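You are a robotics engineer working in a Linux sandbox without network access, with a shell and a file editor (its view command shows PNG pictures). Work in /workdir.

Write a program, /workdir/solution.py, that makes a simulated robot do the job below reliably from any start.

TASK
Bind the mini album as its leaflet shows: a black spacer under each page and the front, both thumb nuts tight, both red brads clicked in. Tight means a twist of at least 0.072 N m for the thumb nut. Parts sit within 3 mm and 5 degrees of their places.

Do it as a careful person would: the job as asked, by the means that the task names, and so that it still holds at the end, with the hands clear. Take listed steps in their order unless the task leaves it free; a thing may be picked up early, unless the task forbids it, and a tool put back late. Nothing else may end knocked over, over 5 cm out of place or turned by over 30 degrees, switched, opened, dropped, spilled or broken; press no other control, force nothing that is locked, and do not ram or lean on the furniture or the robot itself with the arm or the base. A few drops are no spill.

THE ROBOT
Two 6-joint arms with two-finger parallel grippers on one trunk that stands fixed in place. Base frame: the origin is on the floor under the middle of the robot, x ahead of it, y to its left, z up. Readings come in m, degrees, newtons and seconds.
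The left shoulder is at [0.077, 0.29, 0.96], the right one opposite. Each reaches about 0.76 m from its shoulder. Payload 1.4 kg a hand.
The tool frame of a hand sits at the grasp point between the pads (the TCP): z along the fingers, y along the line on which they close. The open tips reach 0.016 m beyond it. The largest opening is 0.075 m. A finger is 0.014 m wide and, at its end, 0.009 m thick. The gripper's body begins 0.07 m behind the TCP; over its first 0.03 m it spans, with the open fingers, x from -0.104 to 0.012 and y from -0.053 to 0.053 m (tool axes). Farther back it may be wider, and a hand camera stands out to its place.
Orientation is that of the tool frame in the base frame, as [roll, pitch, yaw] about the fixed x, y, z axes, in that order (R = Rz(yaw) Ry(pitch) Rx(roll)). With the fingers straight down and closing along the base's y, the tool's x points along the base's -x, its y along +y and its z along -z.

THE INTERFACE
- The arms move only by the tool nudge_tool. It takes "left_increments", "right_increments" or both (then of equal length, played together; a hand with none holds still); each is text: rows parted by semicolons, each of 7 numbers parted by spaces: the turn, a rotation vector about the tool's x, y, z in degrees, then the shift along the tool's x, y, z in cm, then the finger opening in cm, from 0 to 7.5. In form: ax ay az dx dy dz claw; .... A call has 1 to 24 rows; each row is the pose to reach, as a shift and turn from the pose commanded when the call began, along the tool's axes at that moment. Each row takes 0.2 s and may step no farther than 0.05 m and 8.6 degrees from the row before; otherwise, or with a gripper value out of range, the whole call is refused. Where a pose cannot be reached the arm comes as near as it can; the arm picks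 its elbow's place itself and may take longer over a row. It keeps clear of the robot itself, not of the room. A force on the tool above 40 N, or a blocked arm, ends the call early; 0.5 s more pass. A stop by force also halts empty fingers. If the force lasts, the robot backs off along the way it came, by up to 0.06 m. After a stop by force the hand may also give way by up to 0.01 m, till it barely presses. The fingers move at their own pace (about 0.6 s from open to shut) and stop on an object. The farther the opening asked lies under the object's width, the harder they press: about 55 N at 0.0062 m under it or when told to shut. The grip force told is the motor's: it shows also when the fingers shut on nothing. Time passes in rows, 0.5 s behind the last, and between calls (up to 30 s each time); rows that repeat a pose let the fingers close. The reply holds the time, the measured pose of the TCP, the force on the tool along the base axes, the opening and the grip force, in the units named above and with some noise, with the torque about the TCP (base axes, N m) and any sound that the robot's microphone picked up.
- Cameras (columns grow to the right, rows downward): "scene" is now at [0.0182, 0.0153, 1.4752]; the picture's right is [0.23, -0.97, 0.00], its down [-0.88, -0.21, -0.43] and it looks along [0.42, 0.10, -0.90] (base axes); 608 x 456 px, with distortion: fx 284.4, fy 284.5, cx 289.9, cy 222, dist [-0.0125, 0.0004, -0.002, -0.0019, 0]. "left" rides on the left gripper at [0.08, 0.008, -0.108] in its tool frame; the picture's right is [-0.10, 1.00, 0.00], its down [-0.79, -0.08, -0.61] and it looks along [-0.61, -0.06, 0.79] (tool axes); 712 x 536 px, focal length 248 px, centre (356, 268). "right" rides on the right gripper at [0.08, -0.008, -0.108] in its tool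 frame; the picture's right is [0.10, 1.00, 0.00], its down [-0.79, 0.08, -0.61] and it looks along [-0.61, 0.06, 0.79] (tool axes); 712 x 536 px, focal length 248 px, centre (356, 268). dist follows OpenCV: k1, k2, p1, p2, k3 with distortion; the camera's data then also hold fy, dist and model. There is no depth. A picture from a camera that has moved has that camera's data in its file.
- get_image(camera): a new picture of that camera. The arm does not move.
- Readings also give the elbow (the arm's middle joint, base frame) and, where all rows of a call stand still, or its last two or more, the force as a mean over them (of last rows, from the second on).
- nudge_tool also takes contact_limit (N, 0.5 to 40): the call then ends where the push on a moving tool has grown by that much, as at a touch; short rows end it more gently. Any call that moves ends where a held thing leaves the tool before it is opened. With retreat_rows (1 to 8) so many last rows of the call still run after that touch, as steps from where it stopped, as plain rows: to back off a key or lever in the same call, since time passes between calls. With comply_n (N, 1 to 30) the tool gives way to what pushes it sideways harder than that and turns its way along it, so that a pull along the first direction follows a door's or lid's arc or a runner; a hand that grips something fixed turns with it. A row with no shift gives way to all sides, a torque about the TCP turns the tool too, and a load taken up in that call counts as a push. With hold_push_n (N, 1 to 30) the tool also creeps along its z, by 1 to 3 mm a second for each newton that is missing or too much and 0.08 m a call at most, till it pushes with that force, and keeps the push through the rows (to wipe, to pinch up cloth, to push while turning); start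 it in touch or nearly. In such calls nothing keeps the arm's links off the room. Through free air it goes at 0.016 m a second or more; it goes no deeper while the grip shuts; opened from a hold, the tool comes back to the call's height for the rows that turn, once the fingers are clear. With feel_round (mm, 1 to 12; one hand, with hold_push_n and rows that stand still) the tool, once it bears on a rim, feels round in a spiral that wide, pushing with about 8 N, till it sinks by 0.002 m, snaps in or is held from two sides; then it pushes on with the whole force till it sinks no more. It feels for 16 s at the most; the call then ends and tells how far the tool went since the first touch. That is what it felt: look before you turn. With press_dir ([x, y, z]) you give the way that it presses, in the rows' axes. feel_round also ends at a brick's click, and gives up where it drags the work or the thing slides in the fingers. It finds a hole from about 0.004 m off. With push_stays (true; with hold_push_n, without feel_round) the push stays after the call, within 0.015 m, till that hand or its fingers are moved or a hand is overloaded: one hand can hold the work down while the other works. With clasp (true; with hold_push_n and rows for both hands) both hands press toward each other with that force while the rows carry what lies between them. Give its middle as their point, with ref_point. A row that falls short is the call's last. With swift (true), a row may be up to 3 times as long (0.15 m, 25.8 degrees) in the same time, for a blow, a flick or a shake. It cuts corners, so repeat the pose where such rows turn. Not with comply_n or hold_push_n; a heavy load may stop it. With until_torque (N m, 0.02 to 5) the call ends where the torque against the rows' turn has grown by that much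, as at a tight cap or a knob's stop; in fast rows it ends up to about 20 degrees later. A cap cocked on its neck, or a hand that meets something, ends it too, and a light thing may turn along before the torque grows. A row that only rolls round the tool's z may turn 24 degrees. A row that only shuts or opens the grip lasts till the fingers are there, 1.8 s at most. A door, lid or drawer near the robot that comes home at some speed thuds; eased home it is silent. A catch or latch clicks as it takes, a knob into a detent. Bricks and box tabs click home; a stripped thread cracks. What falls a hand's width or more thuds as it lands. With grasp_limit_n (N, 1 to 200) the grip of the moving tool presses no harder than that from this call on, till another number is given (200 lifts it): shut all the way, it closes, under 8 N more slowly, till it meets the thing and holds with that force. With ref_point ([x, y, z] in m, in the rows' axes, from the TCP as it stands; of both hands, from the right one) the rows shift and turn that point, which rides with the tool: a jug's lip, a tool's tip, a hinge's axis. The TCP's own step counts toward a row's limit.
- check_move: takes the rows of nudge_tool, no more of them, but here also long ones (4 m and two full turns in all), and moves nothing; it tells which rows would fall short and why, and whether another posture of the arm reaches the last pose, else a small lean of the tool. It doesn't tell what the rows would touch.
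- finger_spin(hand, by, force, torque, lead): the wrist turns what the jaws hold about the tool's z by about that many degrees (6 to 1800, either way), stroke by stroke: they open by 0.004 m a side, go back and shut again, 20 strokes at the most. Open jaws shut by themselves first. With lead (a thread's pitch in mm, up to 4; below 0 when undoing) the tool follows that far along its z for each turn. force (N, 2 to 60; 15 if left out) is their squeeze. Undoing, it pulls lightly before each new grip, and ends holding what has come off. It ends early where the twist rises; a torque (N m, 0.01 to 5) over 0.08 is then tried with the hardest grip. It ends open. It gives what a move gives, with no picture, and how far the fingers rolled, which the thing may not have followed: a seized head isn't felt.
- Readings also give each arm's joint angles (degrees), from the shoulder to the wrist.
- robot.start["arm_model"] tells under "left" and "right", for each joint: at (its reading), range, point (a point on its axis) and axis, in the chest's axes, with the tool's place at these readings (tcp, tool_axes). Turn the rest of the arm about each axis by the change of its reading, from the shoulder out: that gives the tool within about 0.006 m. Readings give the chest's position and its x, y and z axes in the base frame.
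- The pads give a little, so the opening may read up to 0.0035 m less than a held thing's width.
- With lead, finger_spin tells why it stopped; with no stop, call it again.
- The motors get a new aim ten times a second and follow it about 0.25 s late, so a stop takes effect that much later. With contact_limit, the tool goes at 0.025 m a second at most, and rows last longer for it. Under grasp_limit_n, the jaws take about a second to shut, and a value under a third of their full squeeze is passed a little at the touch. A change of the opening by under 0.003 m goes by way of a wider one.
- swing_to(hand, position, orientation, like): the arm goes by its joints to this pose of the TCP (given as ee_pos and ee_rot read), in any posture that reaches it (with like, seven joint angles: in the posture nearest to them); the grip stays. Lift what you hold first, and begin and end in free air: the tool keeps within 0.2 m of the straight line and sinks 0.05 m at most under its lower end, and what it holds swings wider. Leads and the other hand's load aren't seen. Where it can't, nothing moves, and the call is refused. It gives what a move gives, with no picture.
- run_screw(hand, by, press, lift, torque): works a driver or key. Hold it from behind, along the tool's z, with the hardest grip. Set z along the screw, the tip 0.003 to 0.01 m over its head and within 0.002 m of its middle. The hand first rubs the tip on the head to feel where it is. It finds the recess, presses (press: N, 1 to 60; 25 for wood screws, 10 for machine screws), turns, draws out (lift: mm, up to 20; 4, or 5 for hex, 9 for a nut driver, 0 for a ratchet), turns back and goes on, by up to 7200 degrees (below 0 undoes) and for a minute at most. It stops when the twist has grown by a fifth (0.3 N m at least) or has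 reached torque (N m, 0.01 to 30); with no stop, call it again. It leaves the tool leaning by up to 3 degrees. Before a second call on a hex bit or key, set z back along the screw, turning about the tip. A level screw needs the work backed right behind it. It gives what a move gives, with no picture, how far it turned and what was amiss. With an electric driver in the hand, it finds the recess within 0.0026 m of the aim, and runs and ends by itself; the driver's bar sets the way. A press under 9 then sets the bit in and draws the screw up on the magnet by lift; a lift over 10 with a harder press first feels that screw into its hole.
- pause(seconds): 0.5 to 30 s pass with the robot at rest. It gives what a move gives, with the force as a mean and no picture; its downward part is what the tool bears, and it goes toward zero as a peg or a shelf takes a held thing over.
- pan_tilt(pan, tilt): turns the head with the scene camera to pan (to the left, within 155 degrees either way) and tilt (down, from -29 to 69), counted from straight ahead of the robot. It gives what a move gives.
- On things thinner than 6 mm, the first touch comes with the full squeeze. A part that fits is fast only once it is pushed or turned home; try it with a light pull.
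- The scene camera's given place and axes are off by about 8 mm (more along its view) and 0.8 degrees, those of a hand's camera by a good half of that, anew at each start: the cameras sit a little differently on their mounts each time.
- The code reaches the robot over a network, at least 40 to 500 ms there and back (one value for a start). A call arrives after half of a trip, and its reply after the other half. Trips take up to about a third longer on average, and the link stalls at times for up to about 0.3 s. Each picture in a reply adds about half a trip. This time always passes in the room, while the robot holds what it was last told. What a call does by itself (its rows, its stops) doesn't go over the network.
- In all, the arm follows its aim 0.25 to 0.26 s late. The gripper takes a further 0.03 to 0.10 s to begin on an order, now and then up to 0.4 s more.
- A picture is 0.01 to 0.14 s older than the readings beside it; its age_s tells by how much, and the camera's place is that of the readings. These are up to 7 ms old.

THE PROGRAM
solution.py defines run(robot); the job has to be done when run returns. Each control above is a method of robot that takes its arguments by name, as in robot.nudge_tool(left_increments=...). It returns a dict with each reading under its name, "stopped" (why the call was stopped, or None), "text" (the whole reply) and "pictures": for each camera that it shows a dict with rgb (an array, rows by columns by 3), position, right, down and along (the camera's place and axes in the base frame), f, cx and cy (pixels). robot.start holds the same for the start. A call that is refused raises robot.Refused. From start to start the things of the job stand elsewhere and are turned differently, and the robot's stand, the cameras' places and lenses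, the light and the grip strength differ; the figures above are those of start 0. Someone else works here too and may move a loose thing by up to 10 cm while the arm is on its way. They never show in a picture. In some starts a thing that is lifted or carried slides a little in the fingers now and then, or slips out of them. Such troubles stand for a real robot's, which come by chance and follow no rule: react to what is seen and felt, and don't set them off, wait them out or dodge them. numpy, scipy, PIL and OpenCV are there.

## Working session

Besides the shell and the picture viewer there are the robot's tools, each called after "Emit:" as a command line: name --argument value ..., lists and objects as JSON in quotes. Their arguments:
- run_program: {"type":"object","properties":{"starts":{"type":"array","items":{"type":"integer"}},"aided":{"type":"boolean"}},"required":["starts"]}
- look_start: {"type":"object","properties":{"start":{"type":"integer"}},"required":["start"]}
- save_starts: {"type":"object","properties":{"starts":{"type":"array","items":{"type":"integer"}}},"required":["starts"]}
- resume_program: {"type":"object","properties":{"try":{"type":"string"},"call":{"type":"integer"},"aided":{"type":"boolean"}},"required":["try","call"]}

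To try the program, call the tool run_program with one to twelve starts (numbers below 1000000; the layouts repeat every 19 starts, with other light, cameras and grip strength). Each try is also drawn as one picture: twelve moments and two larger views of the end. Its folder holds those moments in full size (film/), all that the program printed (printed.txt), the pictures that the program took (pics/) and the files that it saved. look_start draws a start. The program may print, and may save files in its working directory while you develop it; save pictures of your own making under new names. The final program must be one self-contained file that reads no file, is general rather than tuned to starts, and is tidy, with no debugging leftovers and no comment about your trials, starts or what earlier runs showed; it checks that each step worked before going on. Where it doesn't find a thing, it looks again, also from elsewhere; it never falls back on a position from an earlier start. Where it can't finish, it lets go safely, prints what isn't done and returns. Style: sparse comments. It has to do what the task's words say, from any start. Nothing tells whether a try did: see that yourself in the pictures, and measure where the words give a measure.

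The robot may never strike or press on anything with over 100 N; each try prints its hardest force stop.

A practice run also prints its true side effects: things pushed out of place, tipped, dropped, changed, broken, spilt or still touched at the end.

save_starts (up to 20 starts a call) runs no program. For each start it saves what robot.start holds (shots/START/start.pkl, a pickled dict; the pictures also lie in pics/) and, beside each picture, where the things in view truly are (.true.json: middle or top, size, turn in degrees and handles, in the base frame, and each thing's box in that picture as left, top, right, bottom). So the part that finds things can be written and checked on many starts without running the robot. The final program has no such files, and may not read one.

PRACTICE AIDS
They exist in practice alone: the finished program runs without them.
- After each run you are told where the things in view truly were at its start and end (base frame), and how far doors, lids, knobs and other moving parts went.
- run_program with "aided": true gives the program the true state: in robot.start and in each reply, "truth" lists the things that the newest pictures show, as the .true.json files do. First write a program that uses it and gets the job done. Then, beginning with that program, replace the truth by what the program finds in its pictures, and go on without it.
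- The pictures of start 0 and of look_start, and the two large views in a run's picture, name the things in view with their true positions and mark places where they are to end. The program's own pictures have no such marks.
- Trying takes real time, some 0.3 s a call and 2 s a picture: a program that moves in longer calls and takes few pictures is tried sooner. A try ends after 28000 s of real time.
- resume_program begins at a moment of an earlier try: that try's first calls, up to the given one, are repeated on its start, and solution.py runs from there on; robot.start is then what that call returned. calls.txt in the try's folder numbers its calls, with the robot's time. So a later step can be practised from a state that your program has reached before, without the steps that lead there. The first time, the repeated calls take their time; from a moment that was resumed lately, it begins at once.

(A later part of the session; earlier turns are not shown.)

```bash
cd /workdir && ls && cat build.sh && wc -l src/*.py && cat src/a_geom.py
```

```text
P.pkl
__pycache__
an1.py
an10.py
an11.py
an12.py
an13.py
an14.py
an15.py
an16.py
an17.py
an18.py
an19.py
an2.py
an20.py
an21.py
an22.py
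an23.py
an24.py
an25.py
an3.py
an30.npz
an30.py
an31.py
an32.py
an33.py
an34.py
an35.py
an36.py
an37.py
an38.py
an39.py
an4.py
an40.py
an41.py
an42.py
an43.py
an44.py
an45.py
an46.py
an47.py
an5.py
an6.py
an7.py
an8.py
an9.py
build.sh
cal.pkl
dims.py
kin.py
lib.py
mont.py
pics
replay.py
res.sh
runs
scenes.py
shots
solution.py
src
src_v1
src_v2
src_v3
start0
tr.sh
v
x1.py
x2.py
xs.py
#!/bin/bash
# build.sh dev|final
cd /workdir
if [ "$1" = final ]; then cat src/[a-y]_*.py > solution.py; else cat src/[a-z]_*.py $2 > solution.py; fi
python3 -m py_compile solution.py && wc -l solution.py
   88 src/a_geom.py
  342 src/b_vision.py
  288 src/c_motion.py
  463 src/d_task.py
  243 src/e_knobs.py
  151 src/z_debug.py
 1575 total
"""Binds the mini album: spacers, pages and front onto the posts, then the thumb nuts and the brads."""
from collections import namedtuple
from functools import lru_cache

import cv2
import numpy as np
from scipy.ndimage import uniform_filter1d
from scipy.spatial.transform import Rotation

MM = 1e-3
DEG = np.pi / 180
norm = np.linalg.norm
inv = np.linalg.inv
ALL_ROUND = np.arange(0, 360, 6) * DEG


class Trouble(Exception):
    """A step did not work out."""


# ---------------------------------------------------------------- poses (4 x 4)

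def pose(p=(0, 0, 0), turn=(0, 0, 0)):
    T = np.eye(4)
    T[:3, :3] = cv2.Rodrigues(np.asarray(turn, float))[0]
    T[:3, 3] = p
    return T


def level(p, yaw):
    return pose(p, (0, 0, yaw))


def apply(T, points):
    return np.asarray(points, float) @ T[:3, :3].T + T[:3, 3]


def turn_of(T):
    sine = np.array([T[2, 1] - T[1, 2], T[0, 2] - T[2, 0], T[1, 0] - T[0, 1]]) / 2
    cosine = (T[0, 0] + T[1, 1] + T[2, 2] - 1) / 2
    if cosine < -.9:
        return Rotation.from_matrix(T[:3, :3]).as_rotvec()
    return sine / np.sinc(np.arctan2(norm(sine), cosine) / np.pi)


def twist(T):
    return np.r_[T[:3, 3], turn_of(T)]


def yaw_of(T):
    return np.arctan2(T[1, 0], T[0, 0])


def lean_of(T):
    return np.arccos(np.clip(T[2, 2], -1, 1))


def wrap(angle):
    return (angle + np.pi) % (2 * np.pi) - np.pi


def moved(T, shift):
    T = T.copy()
    T[:3, 3] += shift
    return T


def above(T, height):
    return moved(T, (0, 0, height))


def apart(A, B):
    return norm((A - B)[:2, 3])


def between(A, B, count):
    """Even steps from A up to B."""
    way = twist(inv(A) @ B)
    return [A @ pose(t * way[:3], t * way[3:]) for t in np.arange(1, count + 1) / count]


def hand_pose(p, heading, tilt=0.0):
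    """Fingers down and leaning toward the heading, with the camera behind them."""
    return level(p, heading) @ pose(turn=(0, np.pi - tilt, 0))


def spread(xy, z, lean, yaw):
    return np.array([xy * MM, xy * MM, z * MM, lean * DEG, lean * DEG, yaw * DEG])
```

```bash
cd /workdir && cat src/b_vision.py
```

```text
# ---------------------------------------------------------------- the parts (mm; z = 0 is the top face)

COLOURS = dict(
    table=(1, 1, 1), blue=(.63, 1, 1.25), green=(.28, .6, .51), red=(1.25, .32, .28), cream=(1.65, 1.53, 1.31),
    black=(.26, .245, .275), label=(1.5, 1.5, 1.42), kraft=(1.25, .98, .62), walnut=(.88, .66, .51),
    pine=(1.15, .9, .64), brass=(.95, .72, .27), photo=(1.05, 1.13, 1.05), hole=(.15, .14, .13))

# A convex solid or flat mark. Its outline is sought where `colour` ends (side 1) or where `around` ends (side -1).
Shape = namedtuple('Shape', 'points colour side around weight')


def shape(points, colour, side=1, around=None, weight=1.0):
    return Shape(np.asarray(points, float) * MM, colour, side, around, weight)


def placed(shapes, T, weight=1.0):
    return [s._replace(points=apply(T, s.points), weight=s.weight * weight) for s in shapes]


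def box(x0, x1, y0, y1, z0, z1, bevel=0.0):
    flat = [(x, y) for x in (x0, x1) for y in (y0 + bevel, y1 - bevel)]
    flat += [(x, y) for x in (x0 + bevel, x1 - bevel) for y in (y0, y1)] if bevel else []
    return [(x, y, z) for x, y in flat for z in {z0, z1}]


def lathe(x, y, profile):
    angles = np.arange(24) * np.pi / 12
    return [(x + r * np.cos(a), y + r * np.sin(a), z) for r, z in profile for a in angles]


HALF_LENGTH, HALF_WIDTH, HOLE_X, HOLE_Y = 62.45, 29.0, 40.0, 20.5
BRAD_X, BRAD_Y = 49.0, -13.0
CARD, STRIP, COVER, PANEL = 2.0, 4.0, 3.0, 3.7
POST, HOLDER_DEPTH = 39.3, 14.3
BLOCK, BLOCK_X, PIN = 10.0, 25.0, 6.0
TIP = 16.0


def holes(x, y, radius, around):
    return [shape(lathe(s * x, y, [(radius, 0)]), 'hole', -1, around, 2.0) for s in (-1, 1)]


def plate(half_length, half_width, thickness, colour):
    """The whole plate and its top face, since the edges of both show."""
    return [shape(box(-half_length, half_length, -half_width, half_width, z, 0), colour) for z in (-thickness, 0)]


def panel(colour):
    return shape(box(-33.85, 33.85, -24.9, 8.95, 0, PANEL), 'photo', -1, colour, 0.5)


def page_model(colour):
    return [*plate(HALF_LENGTH, HALF_WIDTH, CARD, colour), *holes(HOLE_X, HOLE_Y, 3, colour), panel(colour)]


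def front_model():
    return [*plate(HALF_LENGTH, 28.85, COVER, 'black'),
            shape(box(-HALF_LENGTH, HALF_LENGTH, 11.3, 28.85, 0, 0), 'green'),
            shape(box(-35.2, 35.2, -23.25, 5.05, 0, 0, 2.7), 'label'),
            *holes(HOLE_X, 20.4, 2.95, 'green'), *holes(BRAD_X, BRAD_Y, 2.2, 'black')]


def spacer_model():
    return [*plate(62.2, 7.9, STRIP, 'black'), *holes(HOLE_X, 0, 3, 'black')]


def posts(foot):
    profile = [(2.25, foot), (2.5, POST - 1.6), (1.2, POST)]
    return [shape(lathe(s * HOLE_X, HOLE_Y, profile), 'brass', weight=2.0) for s in (-1, 1)]


def back_model():
    layers = ((1.8, -3.05), (.55, -3.6), (0, -4.85), (0, 1.3 - HOLDER_DEPTH), (1.3, -HOLDER_DEPTH))
    holder = [p for i, z in layers for p in box(i - 77.5, 77.5 - i, i - 44, 44 - i, z, z, 1.4 - .6 * i)]
    return [shape(holder, 'walnut'),
            shape(box(-HALF_LENGTH, HALF_LENGTH, -HALF_WIDTH, HALF_WIDTH, 0, 0), 'kraft'), panel('kraft')]


def nut_model():
    return [shape(lathe(0, 0, [(9, 0), (9, 10.8), (5.4, 13.3)]), 'brass')]


def brad_model():
    return [shape(lathe(0, 0, [(7.2, 0), (7.2, 8.1), (4.7, 9.9)]), 'red')]


def block_model(brads):
    pegs = [s for x in (-BLOCK_X, BLOCK_X)[:brads] for s in placed(brad_model(), pose((x * MM, 0, 0)))]
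    return plate(40, 15, BLOCK, 'pine') + pegs


def gripper_model(width):
    """Fingers and body in the tool frame; only the fingertips are true enough to measure by."""
    tip = box(-5.9, 5.9, 0, 2.65, TIP, TIP) + box(-27.2, 6.2, 0, 7.2, -11, -11)
    root = box(-26, 7, 0, 8, -9, -9) + box(-55, -55, 0, 20, -60, -47) + box(2, 12, 0, 27, -68, -58) + [(2, 31, -50)]
    fingers = [shape((np.array(part) + (0, width / 2 / MM + .2, 0)) * (1, s, 1), 'black', side)
               for part, side in ((tip, 1), (root, 0)) for s in (-1, 1)]
    return fingers + [shape(box(-104, 14, -53, 53, -100, -70), 'black', 0)]


# ---------------------------------------------------------------- pictures

def tone(rgb):
    """Brightness and two hues, scaled so that a distance of 1 is a usual scatter of one material."""
    g = np.log(np.asarray(rgb, np.float32) + .15)
    hue = g[..., ::2] - g[..., 1:2]
    hue /= np.sqrt(1 + (hue ** 2).sum(-1, keepdims=True) / .36)
    return np.concatenate([g.mean(-1, keepdims=True) / .3, hue / .11], -1)


TONES = {name: tone(rgb) for name, rgb in COLOURS.items()}


def fill_hull(mask, pixels, grow=0):
    hull = cv2.convexHull(np.round(np.clip(pixels, -2000, 2000) * 8).astype(np.int32))
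    cv2.fillConvexPoly(mask, hull, 1, shift=3)
    if grow:
        cv2.polylines(mask, [hull], True, 1, 2 * grow, shift=3)


def camera_of(picture):
    axes = np.array([picture['right'], picture['down'], picture['along']], float).T
    return pose(picture['position'], Rotation.from_matrix(axes).as_rotvec())


class View:
    """A picture with its camera's pose, in colours relative to the grey of the table."""

    def __init__(self, picture, camera):
        self.picture = picture
        self.raw = np.asarray(picture['rgb'], np.float32)
        self.camera, self.link = camera, None
        self.f = np.array([picture['f'], picture.get('fy', picture['f'])])
        self.centre = np.array([picture['cx'], picture['cy']], float)
        self.dist = picture.get('dist')
        self.hidden = np.zeros(self.raw.shape[:2], np.uint8)
        self.rgb = self.raw / 120

    def pixels(self, points):
        """Pixels of points given in the camera's frame."""
        q = points[..., :2] / np.maximum(points[..., 2:], 1e-3)
        if self.dist is not None:
            k1, k2, p1, p2, k3 = self.dist
            x, y = np.moveaxis(np.clip(q, -2.5, 2.5), -1, 0)
            r = x * x + y * y
            q = np.stack([x * k + 2 * p1 * x * y + p2 * (r + 2 * x * x),
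                          y * k + 2 * p2 * x * y + p1 * (r + 2 * y * y)], -1)
        return q * self.f + self.centre

    def project(self, points):
        return self.pixels(apply(inv(self.camera), points))

    def sample(self, pixels):
        """Colours at a grid of pixels, and whether they can be seen."""
        u = np.asarray(pixels, np.float32)
        rgb = cv2.remap(self.rgb, u, None, cv2.INTER_CUBIC, borderMode=cv2.BORDER_REPLICATE)
        return np.maximum(rgb, 0), cv2.remap(self.hidden, u, None, cv2.INTER_NEAREST, borderValue=1) == 0

    def hide(self, shapes, T, grow=2):
        for s in shapes:
            fill_hull(self.hidden, self.project(apply(T, s.points)), grow)

    def plan(self, centre, radius, step):
        """The level plane through centre as seen from above: colours, visibility and points."""
        ticks = np.arange(-int(radius / step), int(radius / step) + 1) * step
        x, y = np.meshgrid(ticks, ticks)
        points = np.dstack([x, y, 0 * x]) + centre
        return (*self.sample(self.project(points)), points)

    def balance(self, centre, radius):
        self.rgb = self.raw / 120
        rgb, seen, _ = self.plan(centre, radius, radius / 50)
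        rgb = rgb[seen]
        t = tone(rgb)
        grey = (abs(t[:, 1:]).max(1) < 2.2) & (rgb.mean(1) > .45)
        if grey.sum() > 100:
            rgb, t = rgb[grey], t[grey] * (1.5, 2.5, 2.5)
            seeds = t[::max(len(t) // 150, 1)]
            near = ((t[None] - seeds[:, None]) ** 2).sum(-1) < 1
            self.rgb = self.rgb / np.median(rgb[near[near.sum(1).argmax()]], axis=0)
        return self


# ---------------------------------------------------------------- finding and measuring

Fit = namedtuple('Fit', 'T info score seen')


def outline(view, shapes, T):
    """Points on the visible outlines (in the model's frame), with their outward normals in the picture."""
    covered = view.hidden.copy()
    found = []
    for s in reversed(shapes):
        u = view.pixels(apply(T, s.points))
        a = cv2.convexHull(u.astype(np.float32), returnPoints=False).ravel()
        if s.side and len(a) > 2:
            b = np.roll(a, -1)
            length = norm(u[b] - u[a], axis=1) + 1e-9
            ends = np.r_[0, np.cumsum(length)]
            at = np.linspace(0, ends[-1], int(np.clip(ends[-1] / 2.5, 14, 400)), endpoint=False)
            k = np.searchsorted(ends, at, 'right') - 1
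            part = ((at - ends[k]) / length[k])[:, None]
            points = s.points[a[k]] * (1 - part) + s.points[b[k]] * part
            along = ((u[b] - u[a]) / length[:, None])[k]
            normals = along[:, ::-1] * (1, -1)
            normals *= np.sign((normals * (u[a[k]] - u.mean(0))).sum(1))[:, None] * s.side
            v = view.pixels(apply(T, points)).astype(np.float32)
            free = cv2.remap(covered, v[None], None, cv2.INTER_NEAREST, borderValue=1)[0] == 0
            found.append((s, points[free], normals[free]))
        fill_hull(covered, u, 1)
    return found


def trace(view, s, pixels, normals, reach):
    """How far along each normal the shape's edge lies, and how sure that is."""
    steps = np.arange(-reach - 2, reach + 2.1, .5)
    rgb, seen = view.sample(pixels[:, None] + steps[:, None] * normals[:, None])
    rgb = uniform_filter1d(rgb, 3, axis=0, mode='nearest') if len(rgb) > 30 else rgb
    slope = norm(rgb[:, 5:-3] - rgb[:, 3:-5], axis=-1)
    inside, outside = tone(rgb[:, :-8]), tone(rgb[:, 8:])
    own = TONES[s.colour if s.side > 0 else s.around]
    own = (own + np.median(inside[:, :len(steps) // 2 - 4].reshape(-1, 3), axis=0)) / 2
    like = [1 / (1 + (((t - own) * (.7, 1, 1)) ** 2).sum(-1) / 3) for t in (inside, outside)]
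    strength = np.minimum(slope / (rgb[:, 4:-4].mean(-1) + .2), .35) + .1 * slope
    score = strength * like[0] * np.clip(1 + 2 * (like[0] - like[1]), .1, 1.5)
    score *= np.exp(-(steps[4:-4] / reach) ** 2) * seen[:, :-8] * seen[:, 8:]
    peak = (slope[:, 1:-1] >= slope[:, :-2]) & (slope[:, 1:-1] >= slope[:, 2:])
    score = score[:, 1:-1] * peak
    row, k = np.arange(len(rgb)), score.argmax(1)
    a, b, c = slope[row, k], slope[row, k + 1], slope[row, k + 2]
    offset = steps[k + 5] + .25 * (a - c) / np.minimum(a - 2 * b + c, -1e-6)
    return offset, np.clip((score[row, k] - .03) / .15, 0, 1)


def fit(view, shapes, start, sigma, reaches=(5, 4, 3, 2, 1.5)):
    """Moves a model from `start` (give or take sigma, along its own axes) onto the edges in the picture."""
    base = inv(view.camera) @ start
    x = np.zeros(6)
    info, score, seen = np.zeros((6, 6)), 0.0, 0
    for reach in reaches:
        T = base @ pose(x[:3], x[3:])
        rows = []
        for s, points, normals in outline(view, shapes, T):
            if len(points) > 2:
                u = view.pixels(apply(T, points))
                offset, sure = trace(view, s, u, normals, reach)
                rows.append(np.c_[points, normals, offset, sure, np.full(len(u), s.weight)])
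        if not rows:
            break
        points, normals, offset, sure, weight = np.split(np.vstack(rows), [3, 5, 6, 7], axis=1)
        offset, sure, weight = offset.ravel(), sure.ravel(), weight.ravel()
        u = view.pixels(apply(T, points))
        J = np.stack([((view.pixels(apply(T @ pose(d[:3], d[3:]), points)) - u) * normals).sum(1)
                      for d in np.eye(6) * 1e-5], 1) / 1e-5
        step = np.zeros(6)
        for width in (1.5 * reach, reach, max(.7 * reach, 1.3), max(.5 * reach, 1.3)):
            miss = offset - J @ step
            w = sure * weight * np.maximum(1 - (miss / width) ** 2, 0) ** 2
            info = J.T @ (J * w[:, None])
            step = np.linalg.solve(info + np.diag(sigma ** -2.0), J.T @ (w * offset) - x / sigma ** 2)
        x = twist(pose(x[:3], x[3:]) @ pose(step[:3], step[3:]))
        score, seen = np.average((sure > .3) & (abs(miss) < 1), weights=weight), len(u)
    return Fit(start @ pose(x[:3], x[3:]), info, score, seen)


def paint(shapes, yaw, step, n):
    """A model's top view, 2n + 1 cells wide: a mask for each of its colours, and one for what borders on them."""
    top = np.full((2 * n + 1, 2 * n + 1), -1)
    for k, s in enumerate(shapes):
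        mask = np.zeros(top.shape, np.uint8)
        fill_hull(mask, apply(level((0, 0, 0), yaw), s.points)[:, :2] / step + n)
        top[mask > 0] = k
    names = sorted({s.colour for s in shapes if s.side > 0})
    masks = {name: np.isin(top, [k for k, s in enumerate(shapes) if s.colour == name]) for name in names}
    body = sum(masks.values()).astype(np.uint8)
    return masks, cv2.dilate(body, np.ones((5, 5), np.uint8)) - body


def search(view, shapes, centre, radius, yaws, count=1, step=2 * MM, apart=20 * MM):
    """Level poses near centre at which the model's top view matches the picture, best first."""
    size = max(norm(s.points[:, :2], axis=1).max() for s in shapes) + 6 * MM
    rgb, seen, points = view.plan(centre, radius + size, step)
    tones = tone(rgb)
    likeness = {name: np.where(seen, 1 / (1 + (((tones - TONES[name]) * (.8, 1, 1)) ** 2).sum(-1) / 4) - .4, 0).astype(np.float32)
                for name in {s.colour for s in shapes if s.side > 0}}
    best, best_yaw = np.full(seen.shape, -9.0), np.zeros(seen.shape)
    for yaw in yaws:
        masks, rim = paint(shapes, yaw, step, int(size / step))
        whole = sum(np.sqrt(mask.sum()) for mask in masks.values())
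        total = 0
        for name, mask in masks.items():
            kernel = mask / np.sqrt(max(mask.sum(), 1)) / whole - .4 * rim / rim.sum() * (name == shapes[0].colour)
            total = total + cv2.filter2D(likeness[name], -1, kernel.astype(np.float32), borderType=cv2.BORDER_CONSTANT)
        best_yaw[total > best] = yaw
        best = np.maximum(best, total)
    best[norm(points - centre, axis=-1) > radius] = -9
    found = []
    for _ in range(count):
        k = np.unravel_index(best.argmax(), best.shape)
        found.append((best[k], level(points[k], best_yaw[k])))
        best[norm(points - points[k], axis=-1) < apart] = -9
    return found


def agreement(view, shapes, T):
    """The share of its area in which the picture bears out a model's colour, for the worst of its colours."""
    n = int(max(norm(s.points[:, :2], axis=1).max() for s in shapes) / MM) + 1
    shares = [1.0]
    for name, mask in paint(shapes, 0, MM, n)[0].items():
        y, x = np.nonzero(cv2.erode(mask.astype(np.uint8), np.ones((5, 5), np.uint8)))
        height = max(s.points[:, 2].max() for s in shapes if s.colour == name)
        rgb, seen = view.sample(view.project(apply(T, np.c_[(x - n) * MM, (y - n) * MM, 0 * x + .7 * height]))[None])
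        shares.append(np.mean(norm((tone(rgb[seen]) - TONES[name]) * (.5, 1, 1), axis=-1) < 1.8) if seen.any() else 0)
    return min(shares)


def spot(view, shapes, centre, radius, count):
    """Places where a thing may lie, each with its merit."""
    size = np.ptp(shapes[0].points, axis=0)
    lift = shapes[0].points[:, 2].max() / 2
    yaws, step = (np.arange(0, 360, 9) * DEG, 3 * MM) if size[0] > 1.5 * size[1] else ([0], 2 * MM)
    places = []
    for score, T in search(view, shapes, centre + (0, 0, lift), radius, yaws, count, step, 34 * MM):
        found = fit(view, shapes, moved(T, (0, 0, -lift)), spread(5, 2, .3, 5), (5, 4, 3, 2, 1.5))
        places.append((score * found.score * (.15 + agreement(view, shapes, found.T)), found.T))
    return places


def measure(view, shapes, guess, radius=0.0, turn=12):
    """A fit from the guess, or from the best match within radius and so many degrees of it."""
    if radius:
        yaws = yaw_of(guess) + np.arange(-turn, turn + 1, 4) * DEG
        guess = search(view, shapes, guess[:3, 3], radius, yaws)[0][1]
        guess = fit(view, shapes, guess, spread(6, 8, 3, 4), (12, 10, 8, 6, 4, 3)).T
    return fit(view, shapes, guess, spread(3, 3, 1.5, 2), (7, 5, 4, 3, 2, 1.5))


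def best_of(fits):
    return max(fits, key=lambda f: f.score)
```

```bash
cd /workdir && cat src/c_motion.py
```

```text
# ---------------------------------------------------------------- the arms

JOINTS = [0, 1, 3, 4, 5, 6]
OPEN = .075
FRICTION = np.array([.17, .5, .24, .15, .24, .27]) * DEG     # how far each joint trails its aim
CREEP = np.array([.2, .19, .3, .3, .28, .35]) * DEG         # the travel over which that builds up
STIFFNESS = np.array([80, 80, 80, 10, 10, 10])              # N m per radian
PLAY = .14 * DEG                                            # how far the first link trails its motor
PLATE_EDGE, PLATE_TOP = .171, -.105                         # the mounting plate, in the chest's frame
CAMERA_BOX = np.array(box(62, 98, -26, 26, -126, -90)) * MM
# Errors of an arm's readings: joint zeros, sag, place of the base, seat of the gripper, and a passing rest.
PASSING = spread(.8, .8, .35, .2)
ERRORS = np.r_[[2 * DEG] * 9, [12 * MM] * 3, spread(1.5, 1.5, .6, .6), PASSING]


def slack_after(slack, change):
    """The joints' friction (-1 to 1) after a further turn."""
    way = np.sign(change)
    return way + (slack - way) * np.exp(-abs(change) / CREEP)


def motors_for(goal, link, motor):
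    """The motors' angles that bring the links to `goal`, in spite of the first joint's play."""
    turn = goal[0] - link[0]
    return np.r_[goal[0] + PLAY * np.sign(turn) if abs(turn) > .035 * DEG else motor[0], goal[1:]]


@lru_cache(maxsize=None)
def hand_points(width):
    """Points all over the hand and its camera, in the tool frame."""
    half = width / 2 / MM + 29
    solids = [s.points for s in gripper_model(width)] + [CAMERA_BOX, np.array(box(-72, 0, -half, half, -60, -29)) * MM]
    return np.vstack([(t * p[:, None] + (1 - t) * p).reshape(-1, 3) for p in solids for t in (.17, .33, .5)])


class Arm:
    """One arm with its camera. It learns its own errors, so that poses here are true ones."""

    def __init__(self, robot, side):
        self.robot, self.side = robot, side
        start = robot.start
        model = start['arm_model'][side]
        self.chest = pose(start['chest position'], Rotation.from_matrix(np.array(start['chest axes']).T).as_rotvec())
        axes = np.array(model['axis'], float)[JOINTS] @ self.chest[:3, :3].T
        self.axes = axes / norm(axes, axis=1)[:, None]
        self.points = apply(self.chest, np.array(model['point'])[JOINTS])
        self.screws = np.zeros((6, 4, 4))
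        self.screws[:, :3, :3] = np.cross(np.eye(3), self.axes[:, None])
        self.screws[:, :3, 3] = np.cross(self.points, self.axes)
        self.zero = np.radians(model['at'])[JOINTS]
        self.low, self.high = np.radians(model['range'])[JOINTS].T
        self.home = self.chest @ pose(model['tcp'], Rotation.from_matrix(np.array(model['tool_axes']).T).as_rotvec())
        self.errors, self.doubt = np.zeros(len(ERRORS)), np.diag(ERRORS ** 2)
        self.q, self.read = self.zero, self.home
        self.slack, self.lag, self.load = np.zeros(6), 0.0, np.zeros(6)
        self.claw = OPEN
        self.calibrated = self.parked = False
        self.held = None
        self.sense(start)
        self.mount = inv(self.read) @ camera_of(start['pictures'][side])

    def chain(self, q):
        """The tool's pose at joint angles q, and its Jacobian."""
        angles = (q - self.zero)[:, None, None]
        frames = np.eye(4) + np.sin(angles) * self.screws + (1 - np.cos(angles)) * self.screws @ self.screws
        for k in range(1, 6):
            frames[k] = frames[k - 1] @ frames[k]
        T = frames[5] @ self.home
        axes = (frames[:, :3, :3] @ self.axes[..., None])[..., 0].T
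        arms = T[:3, 3:] - (frames[:, :3, :3] @ self.points[..., None])[..., 0].T - frames[:, :3, 3].T
        return T, np.vstack([axes[[1, 2, 0]] * arms[[2, 0, 1]] - axes[[2, 0, 1]] * arms[[1, 2, 0]], axes])

    def actual(self, q, errors=None):
        e = self.errors if errors is None else errors
        q = q + e[:6]
        q[1:4] += e[6:9] * self.chain(q)[1][2, 1:4]
        T = self.chain(q)[0] @ pose(e[12:15], e[15:18])
        T[:3, :3] = pose(turn=e[21:24])[:3, :3] @ T[:3, :3]
        return moved(T, e[9:12] + e[18:21])

    def link(self):
        return self.q - np.eye(6)[0] * PLAY * self.lag

    def tool(self):
        return self.actual(self.link())

    def solve(self, target, seed=None, model=None):
        """Joint angles for a pose of the tool, or None if it is out of reach."""
        model = model or self.actual
        q = self.guess(target) if seed is None else seed
        for _ in range(16):
            T = model(q)
            miss = np.r_[target[:3, 3] - T[:3, 3], turn_of(target @ T.T)]
            if norm(miss) < 3e-5:
                return q
            J = self.chain(q)[1]
            step = np.linalg.solve(J.T @ J + 1e-6 * np.eye(6), J.T @ miss)
            q = np.clip(q + step * min(1, .5 / abs(step).max()), self.low, self.high)
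        return None

    def bearing(self, T):
        return np.arctan2(*(T[1::-1, 3] - self.points[0, 1::-1]))

    def guess(self, target):
        def bearings(T):
            return self.bearing(T), wrap(np.arctan2(-T[0, 1], T[1, 1]) - self.bearing(T))

        q = np.array([0, 45, 85, 45, 90, 0]) * DEG
        change = np.subtract(bearings(target), bearings(self.chain(q)[0]))
        q[[0, 5]] += wrap(change) * np.sign(self.axes[[0, 5], 2])
        return np.clip(q, self.low, self.high)

    def ease(self, target, width=OPEN):
        """How far (in degrees) a pose keeps from the joints' limits; negative if it cannot be taken."""
        q = self.solve(target)
        if q is None:
            return -1.0
        for T in (moved(target, -self.errors[9:12]), self.chain(q)[0]):
            x, _, z = apply(inv(self.chest) @ T, hand_points(width)).T
            if np.maximum(x - PLATE_EDGE, z - PLATE_TOP).min() < 8 * MM:
                return -1.0
        room = np.minimum(q - self.low, self.high - q) / DEG
        return min(room.min(), (self.high[2] - q[2]) / DEG, q[2] / DEG - 12)

    def sense(self, reply):
        turn = Rotation.from_euler('xyz', reply[self.side + '_ee_rot'], degrees=True).as_rotvec()
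        read = pose(reply[self.side + '_ee_pos'], turn)
        q = np.radians(reply[self.side + '_joint angles'])[JOINTS]
        finer = self.solve(read, q, lambda q: self.chain(q)[0])
        q = q if finer is None or abs(finer - q).max() > .5 * DEG else finer
        way = twist(inv(self.read) @ read)
        self.forget(np.exp(-norm(way[:3]) / .08 - norm(way[3:]) / .5))
        self.lag = np.clip(self.lag + (q[0] - self.q[0]) / PLAY, -1, 1)
        self.slack = slack_after(self.slack, q - self.q)
        self.q, self.read, self.reply = q, read, reply
        self.width = reply[self.side + '_gripper_width']

    def forget(self, keep):
        fade = np.r_[np.ones(18), np.full(6, keep)]
        fresh = np.r_[np.full(6, (.05 * DEG) ** 2 * (1 - keep)), np.zeros(12), PASSING ** 2 * (1.03 - keep ** 2)]
        self.errors = self.errors * fade
        self.doubt = self.doubt * np.outer(fade, fade) + np.diag(fresh)

    def send(self, rows, **options):
        """Plays poses given in the tool's frame; tells whether the twist that was asked for ended them."""
        text = ';'.join(' '.join('%.4f' % v for v in (*turn_of(T) / DEG, *T[:3, 3] * 100, self.claw * 100)) for T in rows)
        try:
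            self.sense(self.robot.nudge_tool(**{self.side + '_increments': text}, **options))
        except self.robot.Refused as refusal:
            raise Trouble('a move was refused: %s' % refusal)
        stop = self.reply['stopped']
        if stop:
            self.load = np.zeros(6)
            if 'until_torque' not in options or not any(word in stop for word in ('torque', 'twist')):
                raise Trouble('the %s arm was stopped: %s' % (self.side, stop))
        return bool(stop)

    def command(self):
        """The joints' present aim, from which the next rows count; under load it lies beyond what the tool touches."""
        return self.q + self.slack * FRICTION + self.load

    def step(self, goal, pace):
        """One call toward the link angles `goal`, on a straight line, making up for friction and play."""
        change = goal - self.link()
        goal = motors_for(goal, self.link(), self.q)
        begin = self.command()
        aim = goal + slack_after(self.slack, goal - self.q) * FRICTION
        if norm(self.chain(self.q)[1][:3] @ change) < 2 * MM:
            aim -= .2 * (aim - begin + self.load)
        first, last = self.chain(begin)[0], self.chain(aim)[0]
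        way = [self.chain(begin + t * (aim - begin))[0] for t in np.linspace(0, 1, 9)]
        angle = max(norm(turn_of(inv(a) @ b)) for a, b in zip(way, way[1:])) * 8
        count = int(np.ceil(max(norm((last - first)[:3, 3]) / pace, angle / (7 * DEG), 1e-3)))
        speeds = np.r_[.5, np.ones(count - 1), .35, .15] if count > 1 or norm((last - first)[:3, 3]) > 3 * MM else np.ones(1)
        rows = []
        for t in (np.cumsum(speeds) / speeds.sum())[:24]:
            T = self.chain(begin + t * (aim - begin))[0]
            T[:3, 3] = first[:3, 3] + t * (last - first)[:3, 3]
            rows.append(inv(first) @ T)
        self.load = np.zeros(6)
        self.send(rows)

    def miss(self, target):
        off = twist(inv(target) @ self.tool())
        return max(norm(off[:3]), norm(off[3:]) * .05)

    def angles(self, target, seed=None):
        goal = self.solve(target, seed)
        if goal is None:
            raise Trouble('a pose is out of reach')
        return goal

    def go(self, target, within=4 * MM, pace=35 * MM, tries=5, until=None):
        goal, short = self.angles(target), np.zeros(6)
        for _ in range(tries):
            self.step(goal, pace)
            if until() if until else self.miss(target) < within:
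                break
            if 'out of reach' in self.reply['text'] and self.miss(target) > 4 * MM:
                raise Trouble('the %s arm falls short of a pose' % self.side)
            before, short = short, goal - self.link()
            first, second = (self.chain(self.q)[1][:3] @ np.c_[before, short]).T
            if norm(first) < 30 * MM and first @ second > (4 * MM) ** 2:
                self.load = before + short
                break

    def play(self, path, forces=0.0, **options):
        """Follows poses, one a row, bearing down with the given forces."""
        first = self.chain(self.command())[0]
        link, motor, slack = self.link(), self.q, self.slack
        rows = []
        for k, (target, force) in enumerate(zip(path, np.broadcast_to(forces, len(path))), 1):
            link, before = self.angles(target, link), link
            motor, before = motors_for(link, before, motor), motor
            slack = slack_after(slack, motor - before)
            aim = motor + slack * FRICTION - force * self.chain(motor)[1][2] / STIFFNESS + max(1 - k / 3, 0) * self.load
            rows.append(inv(first) @ self.chain(aim)[0])
        if self.send(rows, **options):
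            return True
        self.load = aim - self.q - self.slack * FRICTION
        return False

    def press(self, target, force, rows=8):
        self.play(between(self.tool(), target, rows), np.linspace(0, force, rows))

    def feel(self, top, depth, sway, force=0.0):
        """Sinks slowly from the pose `top`, swaying two ways so that what is held can find its way in."""
        path = between(self.tool(), top, 4)
        for k in range(1, 21):
            swing = np.sin(k * np.pi / np.array([3, 4.5])) @ sway * min(1, (20 - k) / 2)
            path.append(moved(top, swing - (0, 0, depth * k / 20)))
        self.play(path, np.linspace(0, force, len(path)))

    def relax(self):
        if self.load.any():
            self.step(self.link(), 8 * MM)

    def rise(self, height):
        """Straight up to a height, as far as the arm reaches."""
        gap = height - self.tool()[2, 3]
        while gap > 3 * MM and self.solve(moved(self.tool(), (0, 0, gap))) is None:
            gap -= 5 * MM
        if gap > 3 * MM:
            self.go(moved(self.tool(), (0, 0, gap)), tries=1, pace=20 * MM)

    def grip(self, width, force=None):
        self.claw = float(np.clip(width, 0, OPEN))
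        self.send([np.eye(4)] * 2, **({'grasp_limit_n': force} if force else {}))

    def look(self, table):
        tool = self.tool()
        view = View(self.robot.get_image(camera=self.side)['pictures'][self.side], tool @ self.mount)
        view.link = self.link()
        view.hide(gripper_model(self.width), tool)
        return view.balance(np.r_[tool[:2, 3], table], .15)

    def learn(self, view, found, known):
        """A thing known to be at `known` was found elsewhere: that is the arm's own error (a Kalman step)."""
        relative = inv(view.camera) @ found.T
        noise = 5 * inv(found.info + np.diag(spread(50, 50, 30, 30) ** -2)) + np.diag(spread(.15, .25, .1, .05) ** 2)

        def offset(errors):
            return twist(inv(known) @ self.actual(view.link, errors) @ self.mount @ relative)

        errors = self.errors
        for again in range(3):
            here = offset(errors)
            H = np.stack([offset(errors + d) - here for d in np.eye(len(errors)) * 1e-5], 1) / 1e-5
            news = here + H @ (self.errors - errors)
            surprise = news @ np.linalg.solve(H @ self.doubt @ H.T + noise, news)
            if surprise > 25 and not again:
                self.doubt[18:, 18:] += np.diag(PASSING ** 2) * surprise / 12
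            gain = self.doubt @ H.T @ inv(H @ self.doubt @ H.T + noise)
            errors = self.errors - gain @ news
        self.errors, self.doubt = errors, self.doubt - gain @ H @ self.doubt
        view.camera = self.actual(view.link) @ self.mount

    def seat_camera(self, views):
        """Finds the camera's true seat on the hand from the open fingers, which stand out in the mean of the views."""
        mean = View(dict(views[0].picture, rgb=np.mean([v.raw for v in views], axis=0)), self.mount)
        fingers = placed(gripper_model(OPEN), inv(self.mount))
        found = fit(mean, fingers, self.mount, spread(5, 5, .4, .4), (14, 12, 10, 7, 5, 3, 2, 1.5))
        if found.score < .7:
            return False
        self.mount = self.mount @ inv(found.T) @ self.mount
        return True
```

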